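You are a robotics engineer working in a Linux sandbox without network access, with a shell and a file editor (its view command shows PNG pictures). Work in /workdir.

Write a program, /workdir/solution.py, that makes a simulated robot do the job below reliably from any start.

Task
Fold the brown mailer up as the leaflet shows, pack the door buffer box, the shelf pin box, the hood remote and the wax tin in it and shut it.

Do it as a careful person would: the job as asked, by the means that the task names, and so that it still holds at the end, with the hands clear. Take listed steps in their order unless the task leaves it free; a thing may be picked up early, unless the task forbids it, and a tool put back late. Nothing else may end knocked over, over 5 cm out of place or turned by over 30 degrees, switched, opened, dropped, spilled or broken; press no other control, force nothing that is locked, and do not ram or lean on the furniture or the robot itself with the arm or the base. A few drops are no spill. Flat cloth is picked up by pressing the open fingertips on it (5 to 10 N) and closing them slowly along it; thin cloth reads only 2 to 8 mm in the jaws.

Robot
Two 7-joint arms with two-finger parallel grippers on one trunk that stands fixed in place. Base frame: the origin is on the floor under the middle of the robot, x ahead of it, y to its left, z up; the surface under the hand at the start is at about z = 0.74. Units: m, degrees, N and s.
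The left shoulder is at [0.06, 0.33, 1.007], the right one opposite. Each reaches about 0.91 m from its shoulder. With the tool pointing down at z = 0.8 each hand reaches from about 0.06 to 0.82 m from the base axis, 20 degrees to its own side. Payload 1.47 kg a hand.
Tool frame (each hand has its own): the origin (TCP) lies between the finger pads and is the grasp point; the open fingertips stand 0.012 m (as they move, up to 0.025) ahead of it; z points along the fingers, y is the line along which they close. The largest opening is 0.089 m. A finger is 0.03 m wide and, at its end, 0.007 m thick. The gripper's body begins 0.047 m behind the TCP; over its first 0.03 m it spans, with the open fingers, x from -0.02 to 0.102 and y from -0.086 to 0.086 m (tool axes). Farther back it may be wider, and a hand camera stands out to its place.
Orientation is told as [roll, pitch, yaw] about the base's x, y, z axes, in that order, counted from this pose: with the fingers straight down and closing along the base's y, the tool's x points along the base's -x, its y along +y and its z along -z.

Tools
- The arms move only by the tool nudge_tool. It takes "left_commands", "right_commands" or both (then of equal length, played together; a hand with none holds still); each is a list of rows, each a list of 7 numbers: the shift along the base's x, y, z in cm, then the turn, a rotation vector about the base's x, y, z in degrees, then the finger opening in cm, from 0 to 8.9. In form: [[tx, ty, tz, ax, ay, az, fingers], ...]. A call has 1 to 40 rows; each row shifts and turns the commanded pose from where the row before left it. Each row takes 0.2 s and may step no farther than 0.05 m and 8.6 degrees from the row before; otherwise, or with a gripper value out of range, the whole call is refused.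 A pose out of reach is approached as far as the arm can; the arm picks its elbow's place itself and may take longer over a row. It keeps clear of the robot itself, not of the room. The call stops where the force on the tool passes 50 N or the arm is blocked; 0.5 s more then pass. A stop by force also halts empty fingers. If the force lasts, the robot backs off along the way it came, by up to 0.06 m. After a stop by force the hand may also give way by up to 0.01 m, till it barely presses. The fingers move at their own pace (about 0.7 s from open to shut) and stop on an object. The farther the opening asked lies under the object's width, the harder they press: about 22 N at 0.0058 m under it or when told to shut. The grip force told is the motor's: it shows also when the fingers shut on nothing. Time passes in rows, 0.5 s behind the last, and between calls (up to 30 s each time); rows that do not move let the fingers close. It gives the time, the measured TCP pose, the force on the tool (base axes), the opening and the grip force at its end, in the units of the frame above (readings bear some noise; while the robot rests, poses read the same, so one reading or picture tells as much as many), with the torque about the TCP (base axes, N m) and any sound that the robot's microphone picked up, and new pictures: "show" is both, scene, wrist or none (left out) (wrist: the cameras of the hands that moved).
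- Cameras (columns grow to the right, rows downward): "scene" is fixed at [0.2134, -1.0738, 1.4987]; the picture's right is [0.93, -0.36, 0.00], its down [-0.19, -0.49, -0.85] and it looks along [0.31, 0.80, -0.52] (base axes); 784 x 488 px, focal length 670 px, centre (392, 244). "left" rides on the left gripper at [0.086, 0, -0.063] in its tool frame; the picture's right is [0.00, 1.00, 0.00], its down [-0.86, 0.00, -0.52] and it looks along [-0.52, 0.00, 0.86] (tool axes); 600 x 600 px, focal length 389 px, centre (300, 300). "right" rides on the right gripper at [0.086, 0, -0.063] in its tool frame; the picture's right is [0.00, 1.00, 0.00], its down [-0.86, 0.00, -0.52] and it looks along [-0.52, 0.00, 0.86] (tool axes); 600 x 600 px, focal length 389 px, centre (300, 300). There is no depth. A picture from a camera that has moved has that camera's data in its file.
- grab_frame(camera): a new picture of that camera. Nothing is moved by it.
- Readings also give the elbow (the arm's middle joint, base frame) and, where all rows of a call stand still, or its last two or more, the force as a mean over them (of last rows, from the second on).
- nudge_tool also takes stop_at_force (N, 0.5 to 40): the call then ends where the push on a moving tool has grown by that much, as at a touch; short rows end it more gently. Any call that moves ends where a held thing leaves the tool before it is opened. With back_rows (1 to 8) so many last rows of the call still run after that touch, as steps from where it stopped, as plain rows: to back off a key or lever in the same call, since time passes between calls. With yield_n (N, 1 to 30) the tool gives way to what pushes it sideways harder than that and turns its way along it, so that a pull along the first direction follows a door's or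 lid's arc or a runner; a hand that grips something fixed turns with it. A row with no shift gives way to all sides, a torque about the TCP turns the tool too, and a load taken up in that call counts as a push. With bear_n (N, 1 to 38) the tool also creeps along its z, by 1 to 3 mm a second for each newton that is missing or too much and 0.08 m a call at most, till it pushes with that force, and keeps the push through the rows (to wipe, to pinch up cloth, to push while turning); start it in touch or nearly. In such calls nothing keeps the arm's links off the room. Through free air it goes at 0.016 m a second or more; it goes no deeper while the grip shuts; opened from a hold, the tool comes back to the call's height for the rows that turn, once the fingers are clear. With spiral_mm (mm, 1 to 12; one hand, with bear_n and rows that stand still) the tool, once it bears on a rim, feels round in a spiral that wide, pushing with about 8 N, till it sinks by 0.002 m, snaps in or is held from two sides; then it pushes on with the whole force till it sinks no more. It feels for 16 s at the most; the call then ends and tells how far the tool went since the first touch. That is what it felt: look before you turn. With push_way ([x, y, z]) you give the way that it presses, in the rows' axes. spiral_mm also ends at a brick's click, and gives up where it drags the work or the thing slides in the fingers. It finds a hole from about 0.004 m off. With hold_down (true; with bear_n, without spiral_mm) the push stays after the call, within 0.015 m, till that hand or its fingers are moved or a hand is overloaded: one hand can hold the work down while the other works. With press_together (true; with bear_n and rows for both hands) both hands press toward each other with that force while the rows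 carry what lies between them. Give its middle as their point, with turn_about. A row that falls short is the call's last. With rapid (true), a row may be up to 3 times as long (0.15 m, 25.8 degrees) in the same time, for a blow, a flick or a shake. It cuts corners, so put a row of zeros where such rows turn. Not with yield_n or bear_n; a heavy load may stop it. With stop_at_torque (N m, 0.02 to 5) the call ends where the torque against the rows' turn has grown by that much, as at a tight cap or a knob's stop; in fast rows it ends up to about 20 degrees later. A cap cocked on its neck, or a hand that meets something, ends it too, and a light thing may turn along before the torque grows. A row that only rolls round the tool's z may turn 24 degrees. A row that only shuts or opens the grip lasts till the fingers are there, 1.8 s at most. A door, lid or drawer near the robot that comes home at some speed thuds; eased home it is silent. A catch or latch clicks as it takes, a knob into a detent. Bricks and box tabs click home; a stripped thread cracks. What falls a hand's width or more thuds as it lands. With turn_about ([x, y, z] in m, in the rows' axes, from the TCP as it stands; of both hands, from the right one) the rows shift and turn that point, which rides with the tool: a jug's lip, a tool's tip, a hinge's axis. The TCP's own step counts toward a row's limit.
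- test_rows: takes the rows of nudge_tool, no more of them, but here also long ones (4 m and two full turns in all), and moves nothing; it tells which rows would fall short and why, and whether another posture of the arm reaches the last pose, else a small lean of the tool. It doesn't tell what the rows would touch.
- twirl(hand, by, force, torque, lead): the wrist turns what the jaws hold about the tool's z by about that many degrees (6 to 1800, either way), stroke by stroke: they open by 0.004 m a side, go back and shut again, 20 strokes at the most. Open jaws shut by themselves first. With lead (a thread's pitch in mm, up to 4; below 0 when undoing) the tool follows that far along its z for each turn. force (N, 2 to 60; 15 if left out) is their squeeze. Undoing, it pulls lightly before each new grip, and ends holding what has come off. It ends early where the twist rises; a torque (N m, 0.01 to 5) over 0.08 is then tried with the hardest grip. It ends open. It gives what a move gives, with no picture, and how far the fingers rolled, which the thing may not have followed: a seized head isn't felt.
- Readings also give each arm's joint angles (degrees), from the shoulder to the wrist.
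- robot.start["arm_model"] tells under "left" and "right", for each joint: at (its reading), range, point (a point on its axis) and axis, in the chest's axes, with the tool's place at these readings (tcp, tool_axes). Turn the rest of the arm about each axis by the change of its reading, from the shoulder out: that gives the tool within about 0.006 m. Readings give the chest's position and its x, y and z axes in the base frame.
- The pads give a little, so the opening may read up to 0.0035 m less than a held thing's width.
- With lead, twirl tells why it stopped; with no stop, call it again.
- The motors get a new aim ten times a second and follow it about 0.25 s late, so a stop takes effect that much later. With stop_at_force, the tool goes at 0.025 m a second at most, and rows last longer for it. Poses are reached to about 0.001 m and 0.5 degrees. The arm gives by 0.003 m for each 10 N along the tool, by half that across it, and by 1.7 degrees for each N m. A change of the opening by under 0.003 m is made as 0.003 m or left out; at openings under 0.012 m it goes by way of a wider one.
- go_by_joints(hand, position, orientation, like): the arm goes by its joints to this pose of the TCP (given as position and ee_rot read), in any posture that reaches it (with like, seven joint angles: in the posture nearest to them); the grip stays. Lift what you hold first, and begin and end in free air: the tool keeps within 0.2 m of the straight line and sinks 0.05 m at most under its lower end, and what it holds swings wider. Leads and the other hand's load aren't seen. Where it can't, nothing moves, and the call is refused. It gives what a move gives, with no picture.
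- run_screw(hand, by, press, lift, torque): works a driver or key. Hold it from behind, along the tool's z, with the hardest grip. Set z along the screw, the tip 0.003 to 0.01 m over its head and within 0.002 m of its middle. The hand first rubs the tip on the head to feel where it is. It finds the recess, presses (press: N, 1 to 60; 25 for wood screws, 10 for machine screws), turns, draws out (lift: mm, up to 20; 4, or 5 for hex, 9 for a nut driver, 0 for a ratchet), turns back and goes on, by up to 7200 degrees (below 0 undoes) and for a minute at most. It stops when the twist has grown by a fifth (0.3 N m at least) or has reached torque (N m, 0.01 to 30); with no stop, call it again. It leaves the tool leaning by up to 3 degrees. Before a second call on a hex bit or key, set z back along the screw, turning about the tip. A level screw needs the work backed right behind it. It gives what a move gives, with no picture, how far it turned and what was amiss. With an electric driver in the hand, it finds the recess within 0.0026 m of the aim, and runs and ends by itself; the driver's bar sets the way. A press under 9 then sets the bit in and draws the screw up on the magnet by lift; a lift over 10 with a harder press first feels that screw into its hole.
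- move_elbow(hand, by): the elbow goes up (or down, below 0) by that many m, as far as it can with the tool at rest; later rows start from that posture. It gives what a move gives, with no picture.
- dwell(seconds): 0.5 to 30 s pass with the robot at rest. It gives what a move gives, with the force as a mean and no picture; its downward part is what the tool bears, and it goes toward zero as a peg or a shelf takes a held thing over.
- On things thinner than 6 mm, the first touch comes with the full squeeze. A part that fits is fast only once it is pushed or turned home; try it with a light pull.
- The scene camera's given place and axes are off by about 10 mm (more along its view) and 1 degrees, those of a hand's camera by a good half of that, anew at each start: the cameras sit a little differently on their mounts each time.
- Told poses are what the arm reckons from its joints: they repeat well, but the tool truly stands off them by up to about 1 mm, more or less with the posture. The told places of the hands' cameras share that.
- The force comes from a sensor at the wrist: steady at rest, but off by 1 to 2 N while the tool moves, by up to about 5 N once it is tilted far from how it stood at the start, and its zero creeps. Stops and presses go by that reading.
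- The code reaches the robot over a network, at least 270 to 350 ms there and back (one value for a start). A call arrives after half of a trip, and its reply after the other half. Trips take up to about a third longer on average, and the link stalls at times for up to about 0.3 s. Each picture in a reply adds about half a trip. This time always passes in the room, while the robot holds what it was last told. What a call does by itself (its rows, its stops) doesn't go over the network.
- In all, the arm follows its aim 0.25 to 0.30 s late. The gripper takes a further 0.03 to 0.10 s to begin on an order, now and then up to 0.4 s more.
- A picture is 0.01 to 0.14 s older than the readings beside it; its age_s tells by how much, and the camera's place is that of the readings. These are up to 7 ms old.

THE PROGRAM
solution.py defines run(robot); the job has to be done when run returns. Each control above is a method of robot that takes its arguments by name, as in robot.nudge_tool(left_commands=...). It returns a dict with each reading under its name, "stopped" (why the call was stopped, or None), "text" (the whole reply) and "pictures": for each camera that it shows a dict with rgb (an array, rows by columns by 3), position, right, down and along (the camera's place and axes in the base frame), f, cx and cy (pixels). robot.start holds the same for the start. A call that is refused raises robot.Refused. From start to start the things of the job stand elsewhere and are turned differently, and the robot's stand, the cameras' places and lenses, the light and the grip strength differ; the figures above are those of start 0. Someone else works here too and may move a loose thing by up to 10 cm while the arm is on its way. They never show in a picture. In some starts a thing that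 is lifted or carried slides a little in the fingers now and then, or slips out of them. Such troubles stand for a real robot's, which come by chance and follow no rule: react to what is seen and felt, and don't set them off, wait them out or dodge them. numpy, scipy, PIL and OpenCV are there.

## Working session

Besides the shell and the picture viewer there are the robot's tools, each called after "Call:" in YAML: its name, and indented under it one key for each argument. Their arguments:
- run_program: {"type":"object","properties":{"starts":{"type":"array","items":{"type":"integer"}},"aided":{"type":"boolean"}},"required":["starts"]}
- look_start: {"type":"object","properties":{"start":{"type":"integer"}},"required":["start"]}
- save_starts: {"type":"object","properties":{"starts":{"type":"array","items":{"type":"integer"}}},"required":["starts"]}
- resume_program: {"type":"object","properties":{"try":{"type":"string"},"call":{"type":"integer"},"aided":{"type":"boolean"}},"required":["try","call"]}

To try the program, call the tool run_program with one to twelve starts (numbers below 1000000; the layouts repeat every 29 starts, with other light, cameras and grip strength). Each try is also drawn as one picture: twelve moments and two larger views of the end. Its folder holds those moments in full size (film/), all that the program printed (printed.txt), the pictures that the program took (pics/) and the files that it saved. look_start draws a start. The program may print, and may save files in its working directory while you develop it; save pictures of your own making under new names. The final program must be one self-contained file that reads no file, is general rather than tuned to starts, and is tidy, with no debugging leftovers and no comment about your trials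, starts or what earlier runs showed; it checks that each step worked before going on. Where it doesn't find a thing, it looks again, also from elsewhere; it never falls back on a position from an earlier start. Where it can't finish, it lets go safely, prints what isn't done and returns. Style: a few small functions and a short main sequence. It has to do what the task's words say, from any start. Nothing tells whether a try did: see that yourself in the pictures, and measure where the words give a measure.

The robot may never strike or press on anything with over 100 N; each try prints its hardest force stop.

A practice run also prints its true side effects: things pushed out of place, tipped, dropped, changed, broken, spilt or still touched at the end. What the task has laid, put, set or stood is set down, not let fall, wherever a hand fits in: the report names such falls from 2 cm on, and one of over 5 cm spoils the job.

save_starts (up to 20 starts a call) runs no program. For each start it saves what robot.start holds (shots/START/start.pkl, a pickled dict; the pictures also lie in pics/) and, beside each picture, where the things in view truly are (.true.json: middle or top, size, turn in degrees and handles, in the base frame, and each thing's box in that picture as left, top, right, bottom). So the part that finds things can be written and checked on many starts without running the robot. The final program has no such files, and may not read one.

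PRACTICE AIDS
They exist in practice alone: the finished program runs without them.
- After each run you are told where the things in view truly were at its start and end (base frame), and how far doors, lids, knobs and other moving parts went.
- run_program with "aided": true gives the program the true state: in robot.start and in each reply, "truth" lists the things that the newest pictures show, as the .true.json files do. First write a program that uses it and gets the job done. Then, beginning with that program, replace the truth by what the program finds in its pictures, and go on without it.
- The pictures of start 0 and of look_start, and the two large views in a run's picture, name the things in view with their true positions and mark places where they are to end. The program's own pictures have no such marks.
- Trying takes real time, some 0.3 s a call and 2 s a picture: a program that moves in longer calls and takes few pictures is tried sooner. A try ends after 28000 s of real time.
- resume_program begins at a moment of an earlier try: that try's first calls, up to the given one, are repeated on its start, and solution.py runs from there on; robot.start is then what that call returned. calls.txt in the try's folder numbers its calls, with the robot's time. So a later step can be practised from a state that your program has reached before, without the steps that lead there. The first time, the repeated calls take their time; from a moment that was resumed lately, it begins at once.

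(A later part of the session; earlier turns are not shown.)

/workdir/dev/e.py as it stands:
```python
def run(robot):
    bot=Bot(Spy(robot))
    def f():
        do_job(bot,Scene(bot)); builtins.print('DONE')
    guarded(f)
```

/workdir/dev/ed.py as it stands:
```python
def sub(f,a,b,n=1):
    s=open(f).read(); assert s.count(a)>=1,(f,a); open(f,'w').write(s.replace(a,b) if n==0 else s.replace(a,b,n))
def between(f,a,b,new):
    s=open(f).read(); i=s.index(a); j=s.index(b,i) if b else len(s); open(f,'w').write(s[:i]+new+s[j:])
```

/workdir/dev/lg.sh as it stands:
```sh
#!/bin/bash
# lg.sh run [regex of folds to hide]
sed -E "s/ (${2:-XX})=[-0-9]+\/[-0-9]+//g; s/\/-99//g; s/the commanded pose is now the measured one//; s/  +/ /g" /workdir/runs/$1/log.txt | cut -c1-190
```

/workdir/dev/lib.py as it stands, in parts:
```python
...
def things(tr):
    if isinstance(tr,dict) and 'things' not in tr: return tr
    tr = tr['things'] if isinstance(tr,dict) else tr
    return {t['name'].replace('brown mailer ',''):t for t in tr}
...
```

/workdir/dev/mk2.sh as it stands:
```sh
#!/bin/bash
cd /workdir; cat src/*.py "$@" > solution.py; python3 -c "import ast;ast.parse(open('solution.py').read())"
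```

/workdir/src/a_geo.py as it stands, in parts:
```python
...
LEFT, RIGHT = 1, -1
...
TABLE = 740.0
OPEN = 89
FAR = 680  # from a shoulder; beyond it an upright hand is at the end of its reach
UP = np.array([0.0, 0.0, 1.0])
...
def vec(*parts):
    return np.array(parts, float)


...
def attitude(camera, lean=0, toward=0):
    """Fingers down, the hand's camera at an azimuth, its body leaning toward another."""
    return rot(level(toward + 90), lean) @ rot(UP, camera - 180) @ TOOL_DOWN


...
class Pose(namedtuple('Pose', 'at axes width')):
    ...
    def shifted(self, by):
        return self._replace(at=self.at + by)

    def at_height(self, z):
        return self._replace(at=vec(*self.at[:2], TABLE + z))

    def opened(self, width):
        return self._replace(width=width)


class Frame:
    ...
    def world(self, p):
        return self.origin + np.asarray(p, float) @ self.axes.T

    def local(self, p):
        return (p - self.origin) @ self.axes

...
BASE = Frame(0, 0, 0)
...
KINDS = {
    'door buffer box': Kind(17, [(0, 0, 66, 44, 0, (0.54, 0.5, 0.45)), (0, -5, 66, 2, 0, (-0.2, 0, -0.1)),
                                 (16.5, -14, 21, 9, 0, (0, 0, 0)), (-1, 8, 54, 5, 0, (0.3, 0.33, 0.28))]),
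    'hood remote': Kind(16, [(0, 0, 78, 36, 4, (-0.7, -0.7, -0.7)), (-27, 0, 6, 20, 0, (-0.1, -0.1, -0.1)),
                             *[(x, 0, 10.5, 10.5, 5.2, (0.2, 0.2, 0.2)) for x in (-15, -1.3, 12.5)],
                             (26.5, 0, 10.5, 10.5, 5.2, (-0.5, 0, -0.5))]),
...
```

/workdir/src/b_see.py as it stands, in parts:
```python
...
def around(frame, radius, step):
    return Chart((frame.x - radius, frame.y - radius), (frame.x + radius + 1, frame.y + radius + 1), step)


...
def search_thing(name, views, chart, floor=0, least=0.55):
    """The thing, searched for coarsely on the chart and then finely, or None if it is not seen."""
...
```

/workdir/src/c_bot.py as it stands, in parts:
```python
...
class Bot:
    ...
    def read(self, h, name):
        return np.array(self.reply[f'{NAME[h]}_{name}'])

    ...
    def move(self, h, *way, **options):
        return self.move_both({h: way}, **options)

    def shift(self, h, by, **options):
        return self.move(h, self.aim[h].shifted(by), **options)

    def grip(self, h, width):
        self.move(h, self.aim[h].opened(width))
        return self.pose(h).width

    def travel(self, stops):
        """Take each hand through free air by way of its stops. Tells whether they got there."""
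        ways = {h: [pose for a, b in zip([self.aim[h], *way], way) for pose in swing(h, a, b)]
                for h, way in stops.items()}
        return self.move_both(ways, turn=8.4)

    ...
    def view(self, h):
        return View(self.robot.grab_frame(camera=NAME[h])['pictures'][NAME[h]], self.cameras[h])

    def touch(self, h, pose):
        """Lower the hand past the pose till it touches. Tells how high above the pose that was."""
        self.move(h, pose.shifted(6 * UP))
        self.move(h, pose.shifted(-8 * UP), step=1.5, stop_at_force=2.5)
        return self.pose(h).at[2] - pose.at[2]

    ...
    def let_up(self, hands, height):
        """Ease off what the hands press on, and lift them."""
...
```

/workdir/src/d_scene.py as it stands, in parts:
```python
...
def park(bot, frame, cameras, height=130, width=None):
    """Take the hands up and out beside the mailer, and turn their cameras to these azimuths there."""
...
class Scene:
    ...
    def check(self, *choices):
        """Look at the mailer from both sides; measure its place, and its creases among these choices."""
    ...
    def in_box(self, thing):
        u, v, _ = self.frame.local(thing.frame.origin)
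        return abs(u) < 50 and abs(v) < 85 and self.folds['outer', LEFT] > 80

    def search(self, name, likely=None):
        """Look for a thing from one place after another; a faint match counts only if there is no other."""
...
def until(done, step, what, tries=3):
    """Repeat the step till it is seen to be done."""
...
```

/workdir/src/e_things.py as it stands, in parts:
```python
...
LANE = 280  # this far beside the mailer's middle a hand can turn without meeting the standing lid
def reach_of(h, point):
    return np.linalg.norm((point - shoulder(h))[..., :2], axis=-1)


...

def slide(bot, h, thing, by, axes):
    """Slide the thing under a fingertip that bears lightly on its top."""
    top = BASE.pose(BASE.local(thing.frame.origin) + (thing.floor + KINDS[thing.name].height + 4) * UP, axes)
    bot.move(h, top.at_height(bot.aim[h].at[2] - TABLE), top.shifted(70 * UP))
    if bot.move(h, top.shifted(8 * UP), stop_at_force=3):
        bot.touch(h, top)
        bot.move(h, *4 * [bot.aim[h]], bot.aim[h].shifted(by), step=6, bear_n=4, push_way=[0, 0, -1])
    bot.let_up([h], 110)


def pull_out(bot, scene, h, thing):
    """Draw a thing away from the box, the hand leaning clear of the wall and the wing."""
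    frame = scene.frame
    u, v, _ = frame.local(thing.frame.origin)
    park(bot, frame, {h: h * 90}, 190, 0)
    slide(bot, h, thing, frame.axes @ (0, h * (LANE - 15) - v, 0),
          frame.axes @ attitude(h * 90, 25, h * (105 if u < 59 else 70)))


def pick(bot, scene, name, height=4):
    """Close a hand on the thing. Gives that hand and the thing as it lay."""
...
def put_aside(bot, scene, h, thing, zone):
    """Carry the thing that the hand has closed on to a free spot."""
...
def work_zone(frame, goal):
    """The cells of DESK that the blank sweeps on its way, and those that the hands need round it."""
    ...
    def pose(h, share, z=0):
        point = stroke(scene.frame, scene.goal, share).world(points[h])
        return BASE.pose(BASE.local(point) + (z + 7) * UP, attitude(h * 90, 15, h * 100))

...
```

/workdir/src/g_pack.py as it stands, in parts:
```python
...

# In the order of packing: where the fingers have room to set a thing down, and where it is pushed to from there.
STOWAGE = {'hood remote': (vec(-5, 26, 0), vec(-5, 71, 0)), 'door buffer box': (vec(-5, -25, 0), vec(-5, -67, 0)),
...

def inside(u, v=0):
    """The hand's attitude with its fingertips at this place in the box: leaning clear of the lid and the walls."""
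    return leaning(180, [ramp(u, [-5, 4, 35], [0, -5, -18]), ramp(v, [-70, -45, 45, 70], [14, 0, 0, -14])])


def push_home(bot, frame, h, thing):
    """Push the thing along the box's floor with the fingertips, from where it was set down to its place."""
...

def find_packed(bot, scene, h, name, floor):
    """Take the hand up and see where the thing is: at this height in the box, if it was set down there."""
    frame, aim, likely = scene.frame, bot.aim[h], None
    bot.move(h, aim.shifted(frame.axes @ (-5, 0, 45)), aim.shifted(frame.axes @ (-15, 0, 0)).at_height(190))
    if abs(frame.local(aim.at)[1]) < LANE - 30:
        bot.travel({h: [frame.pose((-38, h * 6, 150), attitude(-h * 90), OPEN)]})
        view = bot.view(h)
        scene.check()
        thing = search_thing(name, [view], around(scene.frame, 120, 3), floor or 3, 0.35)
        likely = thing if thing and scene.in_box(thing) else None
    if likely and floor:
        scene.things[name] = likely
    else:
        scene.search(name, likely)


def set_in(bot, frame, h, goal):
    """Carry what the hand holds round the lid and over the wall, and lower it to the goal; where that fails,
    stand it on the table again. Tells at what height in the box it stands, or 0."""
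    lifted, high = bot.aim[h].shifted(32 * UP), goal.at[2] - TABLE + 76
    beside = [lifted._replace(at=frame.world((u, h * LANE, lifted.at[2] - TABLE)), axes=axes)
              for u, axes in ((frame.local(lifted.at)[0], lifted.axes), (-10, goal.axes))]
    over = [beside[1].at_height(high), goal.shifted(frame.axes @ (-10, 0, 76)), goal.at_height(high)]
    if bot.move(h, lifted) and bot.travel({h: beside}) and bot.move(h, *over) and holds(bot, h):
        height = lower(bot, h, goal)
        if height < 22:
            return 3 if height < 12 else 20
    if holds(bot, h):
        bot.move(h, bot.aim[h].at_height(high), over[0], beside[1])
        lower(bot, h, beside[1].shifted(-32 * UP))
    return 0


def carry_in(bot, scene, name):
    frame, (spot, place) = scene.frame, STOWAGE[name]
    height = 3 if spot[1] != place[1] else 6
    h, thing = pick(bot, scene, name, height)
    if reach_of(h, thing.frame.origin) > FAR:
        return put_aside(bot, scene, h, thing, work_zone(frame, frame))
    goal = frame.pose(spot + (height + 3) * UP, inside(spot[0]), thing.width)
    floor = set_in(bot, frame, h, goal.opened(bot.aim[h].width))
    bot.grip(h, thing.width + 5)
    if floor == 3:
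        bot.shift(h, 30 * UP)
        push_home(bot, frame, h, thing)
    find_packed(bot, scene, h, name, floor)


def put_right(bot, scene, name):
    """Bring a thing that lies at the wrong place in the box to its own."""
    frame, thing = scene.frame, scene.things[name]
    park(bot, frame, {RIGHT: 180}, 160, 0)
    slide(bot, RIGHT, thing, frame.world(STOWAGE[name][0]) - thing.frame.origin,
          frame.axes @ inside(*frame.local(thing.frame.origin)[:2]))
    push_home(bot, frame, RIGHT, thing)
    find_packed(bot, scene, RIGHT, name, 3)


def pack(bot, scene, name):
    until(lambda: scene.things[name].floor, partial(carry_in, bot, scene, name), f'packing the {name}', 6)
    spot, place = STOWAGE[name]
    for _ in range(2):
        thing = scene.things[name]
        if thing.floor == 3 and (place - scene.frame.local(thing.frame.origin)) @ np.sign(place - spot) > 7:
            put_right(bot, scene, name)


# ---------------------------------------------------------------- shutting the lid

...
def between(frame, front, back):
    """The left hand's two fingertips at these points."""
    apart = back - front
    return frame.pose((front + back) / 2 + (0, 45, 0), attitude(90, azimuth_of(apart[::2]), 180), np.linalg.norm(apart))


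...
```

```bash
cd /workdir; python3 - <<'E'
exec(open('dev/ed.py').read())
between('src/g_pack.py','# In the order of packing','def inside','''# In the order of packing: where the hand has room to set a thing down, and where it is pushed to from there.
# The places leave the walls free for the lid's wings and tuck flap.
STOWAGE = {'hood remote': (vec(-5, 26, 0), vec(-5, 61, 0)), 'door buffer box': (vec(-5, -25, 0), vec(-5, -55, 0)),
           'shelf pin box': (vec(4, 5, 0), vec(34, 5, 0)), 'wax tin': (vec(-21, 5, 0), vec(-21, 5, 0))}


''')
between('src/g_pack.py','def find_packed','def set_in','''def find_packed(bot, scene, h, name, floor):
    """Take the hand up, and see what lies in the box and where this thing is; `floor` tells where it was set down."""
    frame, aim, likely = scene.frame, bot.aim[h], None
    bot.move(h, aim.shifted(frame.axes @ (-5, 0, 45)), aim.shifted(frame.axes @ (-15, 0, 0)).at_height(190))
    if abs(frame.local(aim.at)[1]) < LANE - 30:
        bot.travel({h: [frame.pose((-38, h * 6, 150), attitude(-h * 90), OPEN)]})
        views = [bot.view(h)]
        scene.check()
        for each, thing in scene.things.items():
            if thing.floor:
                scene.things[each] = search_thing(each, views, around(thing.frame, 60, 3), thing.floor) or thing
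        thing = search_thing(name, views, around(scene.frame, 120, 3), floor or 3, 0.35)
        likely = thing if thing and scene.in_box(thing) else None
    if likely and floor:
        scene.things[name] = likely
    else:
        scene.search(name, likely)


''')
between('src/g_pack.py','def carry_in','# ---------------------------------------------------------------- shutting','''def carry_in(bot, scene, name):
    """Beside the pin box's ends there is no room for fingers: they stop over its neighbours and let it slide out."""
    frame, spot, no_room = scene.frame, STOWAGE[name][0], name == 'shelf pin box'
    height = 6 if abs(spot[1]) < 10 else 3
    h, thing = pick(bot, scene, name, height)
    if reach_of(h, thing.frame.origin) > FAR:
        return put_aside(bot, scene, h, thing, work_zone(frame, frame))
    goal = frame.pose(spot + (26 if no_room else height + 3) * UP, inside(spot[0]), thing.width)
    floor = set_in(bot, frame, h, goal.opened(bot.aim[h].width))
    bot.grip(h, thing.width + 5)
    if floor == 3:
        bot.shift(h, (13 if no_room else 30) * UP)
        push_home(bot, frame, h, thing)
    find_packed(bot, scene, h, name, floor)


def put_right(bot, scene, name):
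    """Slide a thing that lies at the wrong place in the box to its own."""
    frame, thing, place = scene.frame, scene.things[name], STOWAGE[name][1]
    park(bot, frame, {RIGHT: 180}, 160, 0)
    slide(bot, RIGHT, thing, frame.world(place) - thing.frame.origin,
          [frame.axes @ inside(u, v) for u, v, _ in (frame.local(thing.frame.origin), place)])
    find_packed(bot, scene, RIGHT, name, 3)


def pack(bot, scene, name):
    until(lambda: scene.things[name].floor, partial(carry_in, bot, scene, name), f'packing the {name}', 6)
    for _ in range(3):
        astray = [each for each, thing in scene.things.items() if thing.floor == 3
                  and np.any(abs(scene.frame.local(thing.frame.origin) - STOWAGE[each][1]) > (9, 5.5, 1))]
        if astray:
            put_right(bot, scene, astray[0])


''')
between('src/e_things.py','def slide','def pull_out','''def slide(bot, h, thing, by, attitudes):
    """Slide the thing under a fingertip that bears lightly on its top, from one attitude to another."""
    middle = BASE.local(thing.frame.origin) + (thing.floor + KINDS[thing.name].height + 4) * UP
    top, end = BASE.pose(middle, attitudes[0]), BASE.pose(middle + by, attitudes[1])
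    bot.move(h, top.at_height(bot.aim[h].at[2] - TABLE), top.shifted(70 * UP))
    if bot.move(h, top.shifted(8 * UP), stop_at_force=3):
        height = bot.touch(h, top)
        bot.move(h, *4 * [bot.aim[h]], end.shifted(height * UP), step=6, turn=3, bear_n=4, push_way=[0, 0, -1])
    bot.let_up([h], 110)


''')
sub('src/e_things.py','frame.axes @ attitude(h * 90, 25, h * (105 if u < 59 else 70)))','2 * [frame.axes @ attitude(h * 90, 25, h * (105 if u < 59 else 70))])')
E
dev/mk2.sh dev/log.py dev/e.py
```

```text
(no output)
```

Call:
run_program:
  starts: [91,155,257,289,191,294]
  aided: true

```text
start 91: the program ran to its end; ended at 1207 s after 475 calls; force stops 0; side effects: none; picture: runs/066_start91/film.png
truly, at the start (base frame, m): brown mailer middle [0.612, 0.052, 0.741], turned 57.0 degrees; door buffer box middle [0.513, -0.327, 0.748], turned -156.0 degrees; brown mailer inside top [0.609, 0.054, 0.743], turned 57.0 degrees; shelf pin box middle [0.518, 0.341, 0.749], turned -41.0 degrees; hood remote middle [0.676, -0.352, 0.748], turned 89.0 degrees; wax tin middle [0.8, 0.292, 0.749], turned 24.0 degrees; brown mailer tuck flap middle [0.39, 0.195, 0.741], turned to -0.0 degrees (shut 90.0, open 0.0); brown mailer lid middle [0.461, 0.149, 0.741], turned to -0.0 degrees (shut 90.0, open 0.0); brown mailer left inner wall middle [0.505, -0.115, 0.741], turned to 0.0 degrees (shut 90.0, open 0.0); brown mailer right lid wing middle [0.52, 0.242, 0.741], turned to 0.0 degrees (shut 90.0, open 0.0); brown mailer left lid wing middle [0.401, 0.057, 0.741], turned to 0.0 degrees (shut 90.0, open 0.0); brown mailer left wall top middle [0.523, -0.087, 0.741], turned to 0.0 degrees (shut 90.0, open 0.0); brown mailer back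 wall middle [0.536, 0.101, 0.741], turned to -0.0 degrees (shut 90.0, open 0.0); brown mailer left outer wall middle [0.542, -0.057, 0.741], turned to -0.0 degrees (shut 90.0, open 0.0); brown mailer right back ear middle [0.603, 0.202, 0.741], turned to 0.0 degrees (shut 90.0, open 0.0); brown mailer left back ear middle [0.472, -0.002, 0.741], turned to 0.0 degrees (shut 90.0, open 0.0)
truly, at the end (base frame, m): brown mailer middle [0.496, 0.043, 0.741], turned -91.0 degrees; door buffer box middle [0.491, -0.013, 0.751], turned -1.0 degrees; brown mailer inside top [0.5, 0.043, 0.743], turned -91.0 degrees; shelf pin box middle [0.528, 0.048, 0.752], turned -91.0 degrees; hood remote middle [0.488, 0.103, 0.751], turned -91.0 degrees; wax tin middle [0.474, 0.047, 0.752], turned 114.0 degrees; brown mailer left lid wing middle [0.529, 0.133, 0.861], turned to 81.9 degrees (shut 90.0, open 0.0); brown mailer right lid wing middle [0.527, -0.046, 0.861], turned to 85.0 degrees (shut 90.0, open 0.0); brown mailer left wall top middle [0.497, 0.139, 0.804], turned to 93.7 degrees (shut 90.0, open 0.0); brown mailer right wall top middle [0.494, -0.052, 0.804], turned to 93.8 degrees (shut 90.0, open 0.0); brown mailer tuck flap middle [0.522, 0.043, 0.93], turned to 63.9 degrees (shut 90.0, open 0.0); brown mailer left outer wall middle [0.497, 0.142, 0.773], turned to 89.6 degrees (shut 90.0, open 0.0); brown mailer right outer wall middle [0.494, -0.055, 0.773], turned to 89.6 degrees (shut 90.0, open 0.0); brown mailer left inner wall middle [0.497, 0.135, 0.773], turned to 85.6 degrees (shut 90.0, open 0.0); brown mailer left front ear middle [0.464, 0.139, 0.772], turned to 89.5 degrees (shut 90.0, open 0.0); brown mailer right inner wall middle [0.494, -0.048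, 0.773], turned to 85.6 degrees (shut 90.0, open 0.0)
truly, parts that move: brown mailer tuck flap turns from 90 (shut) to 0 (open) degrees: -0 at the start, -0.4 to 77.3 on the way, 63.9 at the end; brown mailer lid turns from 90 (shut) to 0 (open) degrees: -0 at the start, -3.2 to 16.1 on the way, 2.9 at the end; brown mailer left inner wall turns from 90 (shut) to 0 (open) degrees: 0 at the start, 0 to 108.6 on the way, 85.6 at the end; brown mailer right lid wing turns from 90 (shut) to 0 (open) degrees: 0 at the start, -0.9 to 163.3 on the way, 85 at the end; brown mailer left lid wing turns from 90 (shut) to 0 (open) degrees: 0 at the start, 0 to 158.2 on the way, 81.9 at the end; brown mailer left wall top turns from 90 (shut) to 0 (open) degrees: 0 at the start, -0.8 to 98.1 on the way, 93.7 at the end; brown mailer back wall turns from 90 (shut) to 0 (open) degrees: -0 at the start, -0 to 90.2 on the way, 90.2 at the end; brown mailer left outer wall turns from 90 (shut) to 0 (open) degrees: -0 at the start, -0.1 to 90.4 on the way, 89.6 at the end
FAILED

start 155: the program ran to its end; ended at 1070 s after 418 calls; force stops 0; side effects: none; picture: runs/066_start155/film.png
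truly, at the start (base frame, m): brown mailer middle [0.609, -0.166, 0.741], turned -96.0 degrees; door buffer box middle [0.773, -0.427, 0.748], turned 162.0 degrees; brown mailer inside top [0.613, -0.167, 0.743], turned -96.0 degrees; shelf pin box middle [0.7, 0.092, 0.749], turned 55.0 degrees; hood remote middle [0.563, -0.466, 0.748], turned 114.0 degrees; wax tin middle [0.597, 0.164, 0.749], turned -174.0 degrees; brown mailer right front ear middle [0.508, -0.278, 0.741], turned to -0.0 degrees (shut 90.0, open 0.0); brown mailer front wall middle [0.519, -0.157, 0.741], turned to 0.0 degrees (shut 90.0, open 0.0); brown mailer right wall top middle [0.592, -0.33, 0.741], turned to 0.0 degrees (shut 90.0, open 0.0); brown mailer right outer wall middle [0.596, -0.296, 0.741], turned to -0.0 degrees (shut 90.0, open 0.0); brown mailer right inner wall middle [0.589, -0.364, 0.741], turned to 0.0 degrees (shut 90.0, open 0.0); yellow t-shirt middle [0.744, 0.651, 0.742], its own corners (two of the hem, then the upper outer ends) [[0.553, 0.483, 0.742], [0.527, 0.783, 0.743], [0.825, 0.889, 0.743], [0.866, 0.43, 0.743]], the middle of its top edge [0.924, 0.666, 0.742], 100% lying open; brown mailer right back ear middle [0.685, -0.296, 0.741], turned to 0.0 degrees (shut 90.0, open 0.0); brown mailer left front ear middle [0.533, -0.037, 0.741], turned to -0.0 degrees (shut 90.0, open 0.0); brown mailer back wall middle [0.699, -0.176, 0.741], turned to -0.0 degrees (shut 90.0, open 0.0); brown mailer left outer wall middle [0.622, -0.037, 0.741], turned to -0.0 degrees (shut 90.0, open 0.0)
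truly, at the end (base frame, m): brown mailer right wall top middle [0.543, -0.194, 0.804], turned to 92.9 degrees (shut 90.0, open 0.0); brown mailer left wall top middle [0.544, -0.003, 0.805], turned to 89.5 degrees (shut 90.0, open 0.0); brown mailer right outer wall middle [0.543, -0.197, 0.773], turned to 89.6 degrees (shut 90.0, open 0.0); brown mailer right lid wing middle [0.543, -0.185, 0.781], turned to 91.1 degrees (shut 90.0, open 0.0); brown mailer left outer wall middle [0.544, 0.0, 0.773], turned to 89.6 degrees (shut 90.0, open 0.0); brown mailer left lid wing middle [0.544, -0.011, 0.781], turned to 89.0 degrees (shut 90.0, open 0.0); brown mailer right inner wall middle [0.543, -0.19, 0.773], turned to 86.5 degrees (shut 90.0, open 0.0); brown mailer left inner wall middle [0.544, -0.007, 0.774], turned to 89.9 degrees (shut 90.0, open 0.0); brown mailer lid middle [0.544, -0.099, 0.804], turned to 89.2 degrees (shut 90.0, open 0.0); brown mailer tuck flap middle [0.487, -0.098, 0.776], turned to 90.4 degrees (shut 90.0, open 0.0); brown mailer front wall middle [0.484, -0.098, 0.773], turned to 89.2 degrees (shut 90.0, open 0.0); brown mailer back wall middle [0.602, -0.099, 0.773], turned to 91.2 degrees (shut 90.0, open 0.0)
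truly, parts that move: brown mailer right front ear turns from 90 (shut) to 0 (open) degrees: -0 at the start, -0.1 to 140.9 on the way, 89.5 at the end; brown mailer front wall turns from 90 (shut) to 0 (open) degrees: 0 at the start, 0 to 134.1 on the way, 89.2 at the end; brown mailer right wall top turns from 90 (shut) to 0 (open) degrees: 0 at the start, -0.7 to 94 on the way, 92.9 at the end; brown mailer right outer wall turns from 90 (shut) to 0 (open) degrees: -0 at the start, -0 to 91.8 on the way, 89.6 at the end; brown mailer right inner wall turns from 90 (shut) to 0 (open) degrees: 0 at the start, 0 to 109.6 on the way, 86.5 at the end; brown mailer right back ear turns from 90 (shut) to 0 (open) degrees: 0 at the start, -1 to 134 on the way, 89.5 at the end; brown mailer left front ear turns from 90 (shut) to 0 (open) degrees: -0 at the start, -0.1 to 136.8 on the way, 89.5 at the end; brown mailer back wall turns from 90 (shut) to 0 (open) degrees: -0 at the start, -0 to 91.2 on the way, 91.2 at the end
DONE

start 257: the program ran to its end; ended at 1198 s after 481 calls; force stops 1, the hardest at 50 N; side effects: none; picture: runs/066_start257/film.png
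truly, at the start (base frame, m): brown mailer middle [0.648, 0.06, 0.741], turned 92.0 degrees; door buffer box middle [0.532, -0.242, 0.748], turned -153.0 degrees; brown mailer inside top [0.644, 0.06, 0.743], turned 92.0 degrees; shelf pin box middle [0.495, 0.293, 0.749], turned 57.0 degrees; hood remote middle [0.737, -0.273, 0.748], turned -176.0 degrees; wax tin middle [0.809, 0.214, 0.749], turned 173.0 degrees; brown mailer right lid wing middle [0.465, 0.165, 0.741], turned to 0.0 degrees (shut 90.0, open 0.0); brown mailer left lid wing middle [0.471, -0.056, 0.741], turned to 0.0 degrees (shut 90.0, open 0.0); brown mailer right back ear middle [0.555, 0.178, 0.741], turned to 0.0 degrees (shut 90.0, open 0.0); brown mailer lid middle [0.468, 0.054, 0.741], turned to -0.0 degrees (shut 90.0, open 0.0); brown mailer tuck flap middle [0.383, 0.052, 0.741], turned to -0.0 degrees (shut 90.0, open 0.0); brown mailer left back ear middle [0.562, -0.064, 0.741], turned to 0.0 degrees (shut 90.0, open 0.0); brown mailer back wall middle [0.557, 0.057, 0.741], turned to -0.0 degrees (shut 90.0, open 0.0); brown mailer left inner wall middle [0.654, -0.139, 0.741], turned to 0.0 degrees (shut 90.0, open 0.0); brown mailer left wall top middle [0.653, -0.105, 0.741], turned to 0.0 degrees (shut 90.0, open 0.0); brown mailer right outer wall middle [0.644, 0.19, 0.741], turned to -0.0 degrees (shut 90.0, open 0.0)
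truly, at the end (base frame, m): brown mailer left wall top middle [0.496, 0.143, 0.804], turned to 93.2 degrees (shut 90.0, open 0.0); brown mailer right wall top middle [0.49, -0.047, 0.804], turned to 94.0 degrees (shut 90.0, open 0.0); brown mailer left outer wall middle [0.496, 0.146, 0.773], turned to 89.6 degrees (shut 90.0, open 0.0); brown mailer left lid wing middle [0.495, 0.135, 0.78], turned to 89.0 degrees (shut 90.0, open 0.0); brown mailer right outer wall middle [0.49, -0.051, 0.773], turned to 89.6 degrees (shut 90.0, open 0.0); brown mailer right lid wing middle [0.49, -0.04, 0.78], turned to 89.0 degrees (shut 90.0, open 0.0); brown mailer left inner wall middle [0.495, 0.139, 0.773], turned to 86.1 degrees (shut 90.0, open 0.0); brown mailer right inner wall middle [0.49, -0.044, 0.773], turned to 85.3 degrees (shut 90.0, open 0.0); brown mailer lid middle [0.493, 0.048, 0.803], turned to 90.2 degrees (shut 90.0, open 0.0); brown mailer tuck flap middle [0.436, 0.049, 0.774], turned to 89.4 degrees (shut 90.0, open 0.0); brown mailer front wall middle [0.433, 0.05, 0.773], turned to 89.2 degrees (shut 90.0, open 0.0); brown mailer back wall middle [0.551, 0.046, 0.773], turned to 91.2 degrees (shut 90.0, open 0.0)
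truly, parts that move: brown mailer right lid wing turns from 90 (shut) to 0 (open) degrees: 0 at the start, -1.3 to 165.7 on the way, 89 at the end; brown mailer left lid wing turns from 90 (shut) to 0 (open) degrees: 0 at the start, 0 to 164.7 on the way, 89 at the end; brown mailer right back ear turns from 90 (shut) to 0 (open) degrees: 0 at the start, -1.1 to 133.4 on the way, 89.5 at the end; brown mailer lid turns from 90 (shut) to 0 (open) degrees: -0 at the start, -3.3 to 90.2 on the way, 90.2 at the end; brown mailer tuck flap turns from 90 (shut) to 0 (open) degrees: -0 at the start, -0.3 to 110.3 on the way, 89.4 at the end; brown mailer left back ear turns from 90 (shut) to 0 (open) degrees: 0 at the start, -2.4 to 132.9 on the way, 89.5 at the end; brown mailer back wall turns from 90 (shut) to 0 (open) degrees: -0 at the start, -0 to 91.2 on the way, 91.2 at the end; brown mailer left inner wall turns from 90 (shut) to 0 (open) degrees: 0 at the start, 0 to 108.5 on the way, 86.1 at the end
DONE

start 289: the program ran to its end; ended at 1109 s after 448 calls; force stops 0; side effects: none; picture: runs/066_start289/film.png
truly, at the start (base frame, m): brown mailer middle [0.518, -0.038, 0.741], turned -103.0 degrees; door buffer box middle [0.471, -0.33, 0.748], turned 119.0 degrees; brown mailer inside top [0.522, -0.038, 0.743], turned -103.0 degrees; shelf pin box middle [0.569, 0.278, 0.749], turned -135.0 degrees; hood remote middle [0.811, -0.327, 0.748], turned 10.0 degrees; wax tin middle [0.449, 0.2, 0.749], turned 142.0 degrees; brown mailer left front ear middle [0.459, 0.101, 0.741], turned to -0.0 degrees (shut 90.0, open 0.0); brown mailer left wall top middle [0.556, 0.123, 0.741], turned to 0.0 degrees (shut 90.0, open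 0.0); brown mailer left outer wall middle [0.548, 0.089, 0.741], turned to -0.0 degrees (shut 90.0, open 0.0); brown mailer left inner wall middle [0.563, 0.156, 0.741], turned to 0.0 degrees (shut 90.0, open 0.0); brown mailer front wall middle [0.431, -0.017, 0.741], turned to 0.0 degrees (shut 90.0, open 0.0); brown mailer right inner wall middle [0.474, -0.232, 0.741], turned to 0.0 degrees (shut 90.0, open 0.0); brown mailer right wall top middle [0.481, -0.198, 0.741], turned to 0.0 degrees (shut 90.0, open 0.0); brown mailer right outer wall middle [0.489, -0.164, 0.741], turned to -0.0 degrees (shut 90.0, open 0.0); brown mailer right front ear middle [0.404, -0.136, 0.741], turned to -0.0 degrees (shut 90.0, open 0.0); brown mailer left back ear middle [0.633, 0.06, 0.741], turned to 0.0 degrees (shut 90.0, open 0.0)
truly, at the end (base frame, m): brown mailer left wall top middle [0.494, 0.054, 0.805], turned to 86.5 degrees (shut 90.0, open 0.0); brown mailer right wall top middle [0.489, -0.137, 0.804], turned to 93.8 degrees (shut 90.0, open 0.0); brown mailer left outer wall middle [0.494, 0.057, 0.773], turned to 89.6 degrees (shut 90.0, open 0.0); brown mailer right outer wall middle [0.489, -0.14, 0.773], turned to 89.6 degrees (shut 90.0, open 0.0); brown mailer left lid wing middle [0.494, 0.046, 0.779], turned to 89.5 degrees (shut 90.0, open 0.0); brown mailer right lid wing middle [0.49, -0.129, 0.779], turned to 89.0 degrees (shut 90.0, open 0.0); brown mailer left inner wall middle [0.494, 0.05, 0.774], turned to 92.8 degrees (shut 90.0, open 0.0); brown mailer right inner wall middle [0.489, -0.133, 0.773], turned to 85.6 degrees (shut 90.0, open 0.0); brown mailer lid middle [0.492, -0.041, 0.802], turned to 91.1 degrees (shut 90.0, open 0.0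); brown mailer back wall middle [0.55, -0.043, 0.773], turned to 91.2 degrees (shut 90.0, open 0.0); brown mailer front wall middle [0.432, -0.04, 0.773], turned to 89.2 degrees (shut 90.0, open 0.0); brown mailer tuck flap middle [0.435, -0.04, 0.772], turned to 88.5 degrees (shut 90.0, open 0.0)
truly, parts that move: brown mailer left front ear turns from 90 (shut) to 0 (open) degrees: -0 at the start, -1.3 to 136.1 on the way, 89.5 at the end; brown mailer left wall top turns from 90 (shut) to 0 (open) degrees: 0 at the start, -0.8 to 98.2 on the way, 86.5 at the end; brown mailer left outer wall turns from 90 (shut) to 0 (open) degrees: -0 at the start, -0.2 to 90.4 on the way, 89.6 at the end; brown mailer left inner wall turns from 90 (shut) to 0 (open) degrees: 0 at the start, 0 to 107.9 on the way, 92.8 at the end; brown mailer front wall turns from 90 (shut) to 0 (open) degrees: 0 at the start, 0 to 135.2 on the way, 89.2 at the end; brown mailer right inner wall turns from 90 (shut) to 0 (open) degrees: 0 at the start, 0 to 108.9 on the way, 85.6 at the end; brown mailer right wall top turns from 90 (shut) to 0 (open) degrees: 0 at the start, -0.6 to 98 on the way, 93.8 at the end; brown mailer right outer wall turns from 90 (shut) to 0 (open) degrees: -0 at the start, -0 to 90.4 on the way, 89.6 at the end
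DONE

start 191: the program ran to its end; ended at 1180 s after 465 calls; force stops 1, the hardest at 52 N; side effects: wb box left dust is still touched; picture: runs/066_start191/film.png
truly, at the start (base frame, m): brown mailer middle [0.547, -0.216, 0.741], turned -76.0 degrees; door buffer box middle [0.802, -0.386, 0.748], turned 34.0 degrees; brown mailer inside top [0.551, -0.215, 0.743], turned -76.0 degrees; shelf pin box middle [0.544, 0.235, 0.749], turned 167.0 degrees; hood remote middle [0.62, -0.505, 0.748], turned 174.0 degrees; wax tin middle [0.713, 0.024, 0.749], turned 47.0 degrees; brown mailer left inner wall middle [0.499, -0.022, 0.741], turned to 0.0 degrees (shut 90.0, open 0.0); brown mailer left wall top middle [0.508, -0.056, 0.741], turned to 0.0 degrees (shut 90.0, open 0.0); brown mailer left outer wall middle [0.516, -0.089, 0.741], turned to -0.0 degrees (shut 90.0, open 0.0); brown mailer left front ear middle [0.432, -0.119, 0.741], turned to -0.0 degrees (shut 90.0, open 0.0); brown mailer left back ear middle [0.605, -0.077, 0.741], turned to 0.0 degrees (shut 90.0, open 0.0); brown mailer right front ear middle [0.49, -0.355, 0.741], turned to -0.0 degrees (shut 90.0, open 0.0); brown mailer left lid wing middle [0.696, -0.065, 0.741], turned to 0.0 degrees (shut 90.0, open 0.0); brown mailer right inner wall middle [0.595, -0.409, 0.741], turned to 0.0 degrees (shut 90.0, open 0.0); brown mailer front wall middle [0.46, -0.237, 0.741], turned to 0.0 degrees (shut 90.0, open 0.0); brown mailer right wall top middle [0.587, -0.376, 0.741], turned to 0.0 degrees (shut 90.0, open 0.0)
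truly, at the end (base frame, m): brown mailer middle [0.329, 0.364, 0.694], turned 3.0 degrees; door buffer box middle [0.709, -0.38, 0.748], turned 34.0 degrees; shelf pin box middle [0.593, 0.259, 0.749], turned 166.0 degrees; hood remote middle [0.526, 0.099, 0.748], turned 138.0 degrees; wax tin middle [0.686, 0.164, 0.749], turned 47.0 degrees; brown mailer right lid wing middle [0.339, 0.42, 0.856], turned to 13.6 degrees (shut 90.0, open 0.0); brown mailer tuck flap middle [0.201, 0.418, 0.855], turned to -0.1 degrees (shut 90.0, open 0.0); brown mailer lid middle [0.253, 0.421, 0.788], turned to 2.7 degrees (shut 90.0, open 0.0); brown mailer right wall top middle [0.365, 0.368, 0.802], turned to 92.6 degrees (shut 90.0, open 0.0); brown mailer right outer wall middle [0.387, 0.368, 0.78], turned to 89.6 degrees (shut 90.0, open 0.0); brown mailer back wall middle [0.307, 0.423, 0.718], turned to 89.5 degrees (shut 90.0, open 0.0); brown mailer right front ear middle [0.386, 0.335, 0.777], turned to 89.5 degrees (shut 90.0, open 0.0); brown mailer left lid wing middle [0.18, 0.395, 0.73], turned to 72.2 degrees (shut 90.0, open 0.0); brown mailer front wall middle [0.311, 0.305, 0.72], turned to 89.7 degrees (shut 90.0, open 0.0); brown mailer left wall top middle [0.215, 0.36, 0.686], turned to 81.6 degrees (shut 90.0, open 0.0); brown mailer left inner wall middle [0.237, 0.36, 0.664], turned to 97.7 degrees (shut 90.0, open 0.0)
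truly, parts that move: brown mailer left inner wall turns from 90 (shut) to 0 (open) degrees: 0 at the start, 0 to 109.6 on the way, 97.7 at the end; brown mailer left wall top turns from 90 (shut) to 0 (open) degrees: 0 at the start, -0.7 to 98.2 on the way, 81.6 at the end; brown mailer left outer wall turns from 90 (shut) to 0 (open) degrees: -0 at the start, -0 to 90.4 on the way, 89.6 at the end; brown mailer left front ear turns from 90 (shut) to 0 (open) degrees: -0 at the start, -0.3 to 137.9 on the way, 89.5 at the end; brown mailer left back ear turns from 90 (shut) to 0 (open) degrees: 0 at the start, -0.4 to 132.6 on the way, 89.5 at the end; brown mailer right front ear turns from 90 (shut) to 0 (open) degrees: -0 at the start, -0.3 to 137.8 on the way, 89.5 at the end; brown mailer left lid wing turns from 90 (shut) to 0 (open) degrees: 0 at the start, -0.3 to 79.4 on the way, 72.2 at the end; brown mailer right inner wall turns from 90 (shut) to 0 (open) degrees: 0 at the start, 0 to 109.2 on the way, 86.5 at the end
FAILED

start 294: the program ran to its end; ended at 1082 s after 454 calls; force stops 0; side effects: none; picture: runs/066_start294/film.png
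truly, at the start (base frame, m): brown mailer middle [0.612, 0.052, 0.741], turned 57.0 degrees; door buffer box middle [0.513, -0.327, 0.748], turned -156.0 degrees; brown mailer inside top [0.609, 0.054, 0.743], turned 57.0 degrees; shelf pin box middle [0.518, 0.341, 0.749], turned -41.0 degrees; hood remote middle [0.676, -0.352, 0.748], turned 89.0 degrees; wax tin middle [0.8, 0.292, 0.749], turned 24.0 degrees; brown mailer left inner wall middle [0.505, -0.115, 0.741], turned to 0.0 degrees (shut 90.0, open 0.0); brown mailer tuck flap middle [0.39, 0.195, 0.741], turned to -0.0 degrees (shut 90.0, open 0.0); brown mailer left wall top middle [0.523, -0.087, 0.741], turned to 0.0 degrees (shut 90.0, open 0.0); brown mailer lid middle [0.461, 0.149, 0.741], turned to -0.0 degrees (shut 90.0, open 0.0); brown mailer left outer wall middle [0.542, -0.057, 0.741], turned to -0.0 degrees (shut 90.0, open 0.0); brown mailer right lid wing middle [0.52, 0.242, 0.741], turned to 0.0 degrees (shut 90.0, open 0.0); brown mailer left back ear middle [0.472, -0.002, 0.741], turned to 0.0 degrees (shut 90.0, open 0.0); brown mailer left lid wing middle [0.401, 0.057, 0.741], turned to 0.0 degrees (shut 90.0, open 0.0); brown mailer back wall middle [0.536, 0.101, 0.741], turned to -0.0 degrees (shut 90.0, open 0.0); brown mailer left front ear middle [0.622, -0.098, 0.741], turned to -0.0 degrees (shut 90.0, open 0.0)
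truly, at the end (base frame, m): brown mailer middle [0.389, 0.362, 0.741], turned -43.0 degrees; door buffer box middle [0.513, -0.327, 0.748], turned -156.0 degrees; shelf pin box middle [0.606, 0.354, 0.749], turned -42.0 degrees; hood remote middle [0.587, 0.026, 0.748], turned 136.0 degrees; wax tin middle [0.707, 0.364, 0.749], turned 26.0 degrees; brown mailer left lid wing middle [0.343, 0.474, 0.862], turned to -0.5 degrees (shut 90.0, open 0.0); brown mailer tuck flap middle [0.413, 0.388, 0.945], turned to -0.0 degrees (shut 90.0, open 0.0); brown mailer lid middle [0.423, 0.398, 0.861], turned to 10.6 degrees (shut 90.0, open 0.0); brown mailer left outer wall middle [0.318, 0.43, 0.773], turned to 89.6 degrees (shut 90.0, open 0.0); brown mailer right lid wing middle [0.504, 0.323, 0.862], turned to 0.3 degrees (shut 90.0, open 0.0); brown mailer right wall top middle [0.459, 0.297, 0.804], turned to 92.5 degrees (shut 90.0, open 0.0); brown mailer back wall middle [0.43, 0.406, 0.773], turned to 89.5 degrees (shut 90.0, open 0.0); brown mailer right outer wall middle [0.461, 0.295, 0.773], turned to 89.6 degrees (shut 90.0, open 0.0); brown mailer right inner wall middle [0.456, 0.3, 0.773], turned to 86.9 degrees (shut 90.0, open 0.0); yellow t-shirt middle [0.644, 0.801, 0.742], its own corners (two of the hem, then the upper outer ends) [[0.453, 0.633, 0.742], [0.427, 0.933, 0.743], [0.725, 1.039, 0.743], [0.765, 0.58, 0.743]], the middle of its top edge [0.824, 0.816, 0.742], 100% lying open; mailer leaflet middle [0.969, 0.059, 0.873], turned -92.0 degrees
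truly, parts that move: brown mailer left inner wall turns from 90 (shut) to 0 (open) degrees: 0 at the start, 0 to 108.8 on the way, 92.2 at the end; brown mailer tuck flap turns from 90 (shut) to 0 (open) degrees: -0 at the start, -0 to -0 on the way, -0 at the end; brown mailer left wall top turns from 90 (shut) to 0 (open) degrees: 0 at the start, -0.2 to 98.1 on the way, 87.1 at the end; brown mailer lid turns from 90 (shut) to 0 (open) degrees: -0 at the start, -1.9 to 23.2 on the way, 10.6 at the end; brown mailer left outer wall turns from 90 (shut) to 0 (open) degrees: -0 at the start, -0 to 90.4 on the way, 89.6 at the end; brown mailer right lid wing turns from 90 (shut) to 0 (open) degrees: 0 at the start, -0.9 to 12.4 on the way, 0.3 at the end; brown mailer left back ear turns from 90 (shut) to 0 (open) degrees: 0 at the start, -0.2 to 134.1 on the way, 89.5 at the end; brown mailer left lid wing turns from 90 (shut) to 0 (open) degrees: 0 at the start, -0.5 to 0 on the way, -0.5 at the end
FAILED
```

```bash
cd /workdir; H='f|b|feR|beR|oR|toR|iR|feL|beL|oL|toL|iL'; for s in 91 191 294; do echo "--- $s"; dev/lg.sh 066_start$s "$H" | sed -n '/fold_side 1/,$p' | cut -c1-170; done
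```

```text
--- 91
== 239 fold_side 1 t=578
 >274 heard: click, click
 roll_in True
#282 F(490.8,42.6,0.4) 0.96 err[ 0.8 -0.4 -0.2]
== 282 carry_in hood remote t=681
 lowered 2.8
#305 F(490.9,42.6,0.3) 0.96 err[ 0.9 -0.4 -0.2]
 in box hood remote 3 [-9.6 58.1] (array([-8.6, 60.5, 11. ]), -89.0, 0)
== 305 carry_in door buffer box t=737
#327 F(491.3,43.2,0.5) 0.96 err[ 0.3 0.2 -0.4]
 in box door buffer box 3 [ -3.5 -56. ] (array([ -3.8, -55.2, 11. ]), 0.0, 0)
== 327 carry_in shelf pin box t=790
 >336 stopped in row 21 (left hand): the held thing left the tool; 
 not seen shelf pin box [0.529, 0.323, 0.749]
#349 F(491.2,43.0,0.4) 0.96 err[ 0.2 0. -0.5]
 in box shelf pin box 0 [ 40.8 276.7] (array([ 39.8, 279.7, 9. ]), -165.0, 0)
== 349 carry_in shelf pin box t=846
 lowered -6.2
#372 F(492.6,43.1,0.4) 0.95 err[ 0.6 0.1 -0.2] l=1
 not seen hood remote [0.484, 0.103, 0.751]
 in box shelf pin box 3 [32. 4.8] (array([32.4, 5.7, 12. ]), -90.0, 0)
== 372 carry_in wax tin t=903
 lowered 3.1
#392 F(492.7,43.0,0.4) 0.95 err[ 0.7 0. -0.1] l=1
 not seen hood remote [0.484, 0.103, 0.751]
 in box wax tin 3 [-22. 1.2] (array([-21.7, 3.2, 12. ]), 116.0, 0)
== 392 fold_wing -1 t=956
#408 F(492.6,42.2,0.3) 0.98 err[ 0.6 -0.8 0.3] l=2 wiR=88/85
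== 408 fold_wing 1 t=1017
#425 F(495.3,40.9,-0.7) 0.96 err[ 0.3 -0.1 0.2] wiL=131/82 wiR=89/85
== 425 crease_tuck t=1069
#441 F(495.5,42.0,-0.6) 0.94 err[ 0.5 -0. 0.3] l=2 t=24/50 wiL=139/82 wiR=90/85
== 441 crease_tuck t=1114
#459 F(495.6,42.4,-0.5) 0.92 err[ 0.6 -0.6 0.1] l=3 t=24/62 wiL=140/82 wiR=89/85
== 459 crease_tuck t=1160
#475 F(496.1,43.0,-0.6) 0.92 err[ 0.1 -0. 0.2] l=3 t=16/64 wiL=146/82 wiR=88/85
FAILED Failed('creasing the tuck flap did not work') ['guarded:1572', 'f:1671', 'do_job:1667']
--- 191
== 293 fold_side 1 t=742
 >330 heard: click, click
 roll_in True
#337 F(502.8,-63.3,-1.7) 0.95 err[-1.2 -0.3 -0.2] l=9
== 337 carry_in hood remote t=845
 lowered 61.3
#361 F(504.3,23.8,11.9) 0.96 err[-0.7 -0.2 -0.1] l=9/9
 in box hood remote 0 [ -94.1 -354. ] (array([ -93.3, -355.2, 8. ]), 88.0, 0)
== 361 carry_in hood remote t=914
 lowered 64.7
#383 F(468.2,134.4,26.1) 0.94 err[-0.8 0.4 0.1] l=11/10
 in box hood remote 0 [ -95.3 -383.5] (array([ -94. , -385.3, 8. ]), -78.0, 0)
== 383 carry_in hood remote t=972
 lowered 64.5
#404 F(410.3,233.9,39.4) 0.92 err[-0.7 -0.1 0.4] l=11/11
 in box hood remote 0 [ -93.1 -382.7] (array([ -93. , -384.1, 8. ]), 116.0, 0)
== 404 carry_in hood remote t=1028
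 lowered 71.2
#432 F(323.2,293.0,48.4) 0.57 err[ -9.8 21. -21.6] l=11/11
 in box hood remote 0 [ -39.5 -378.6] (array([ -37.4, -379.5, 8. ]), -51.0, 0)
== 432 carry_in hood remote t=1097
 lowered 26.6
FAILED Failed('the mailer is not as it should be') ['guarded:1572', 'f:1671', 'do_job:1667', 'pack:1388', 'carry_in:1375', 'find_packed:1342', 'search:797', 'check:781']
--- 294
== 291 fold_side 1 t=694
 >327 heard: click, click
 roll_in True
#335 F(504.1,47.9,-0.7) 0.98 err[ 1.1 -0.1 -0.1] l=9
== 335 carry_in hood remote t=798
 lowered 61.4
#357 F(495.2,161.6,15.1) 0.89 err[ 1.2 -0.4 0.1] l=9/9
 in box hood remote 0 [-105.9 -377. ] (array([-106.4, -379. , 8. ]), -91.0, 0)
== 357 carry_in hood remote t=855
 >366 stopped in row 6 (right hand): the held thing left the tool; 
#374 F(495.1,161.9,15.1) 0.96 err[ 1.1 -0.1 -0.3] l=9
 in box hood remote 0 [-102.3 -278.9] (array([-102.8, -280.8, 8. ]), -83.0, 0)
== 374 carry_in hood remote t=889
 lowered 65.3
#395 F(452.1,269.5,28.8) 0.90 err[ 1.1 0.5 -0.2] l=11/10
 in box hood remote 0 [ -90.5 -384.4] (array([ -91.8, -384.8, 8. ]), 105.0, 0)
== 395 carry_in hood remote t=942
 >405 right hand out of reach, approached as far as the arm can: row 12 (row 12: the arm is stretched; short by 0.006 m and 0.0 degrees)
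 SHORT 405 right [-7. -3. -1.1] [-0.1 -0.2 0.1] [-0.2 -0.5 0. ] [ 52. 75. 42. 21. -40. 88. -143.]
#416 F(391.0,362.9,46.7) 0.88 err[ 2. 0.9 -0.3] l=15/11
 in box hood remote 0 [-120.5 -373.5] (array([-120.5, -373.5, 8. ]), -61.0, 0)
== 416 carry_in hood remote t=999
 >426 right hand out of reach, approached as far as the arm can: row 2 (row 2: joint 7 at its end (1 is at the shoulder); short by 0.012 m and 0.0 degrees)
 SHORT 426 right [ 217.4 -214.6 -12.5] [0. 0. 0.3] [ 0.2 -0.5 0.1] [ 45. 74. -8. 23. 8. 84. 174.]
 >430 right hand out of reach, approached as far as the arm can: row 6 (row 6: joint 7 at its end (1 is at the shoulder); short by 0.02 m and 0.0 degrees)
 SHORT 430 right [ 0.6 -0.5 -20. ] [ 0.1 -0.1 -0.1] [ 0.2 -0.2 0. ] [ 45. 67. -9. 22. 8. 91. 175.]
 >431 right hand out of reach, approached as far as the arm can: row 1 (row 1: joint 7 at its end (1 is at the shoulder); short by 0.021 m and 0.0 degrees)
 SHORT 431 left [-99.8 422.7 -57.9] [ 0.1 -0.1 -0. ] [ 0.5 -0.2 -0.1] [-11. -5. -16. 117. -2. 68. 64.]
 SHORT 431 right [ 16.5 265. -137.5] [ 0.2 -0.2 -43.4] [-0.1 -0.6 0.4] [ 45. 65. -9. 25. 8. 91. 175.]
#438 F(388.0,365.2,46.5) 0.91 err[-1. 3.2 -0.5] l=12/11
 in box hood remote 0 [ -6.1 -284.3] (array([ -7.5, -282.9, 8. ]), 136.0, 0)
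== 438 carry_in hood remote t=1045
#445 aside hood remote F(588.0,166.0,226.0) [587. 26.]
FAILED Failed('packing the hood remote did not work') ['guarded:1572', 'f:1671', 'do_job:1667', 'pack:1388']
```

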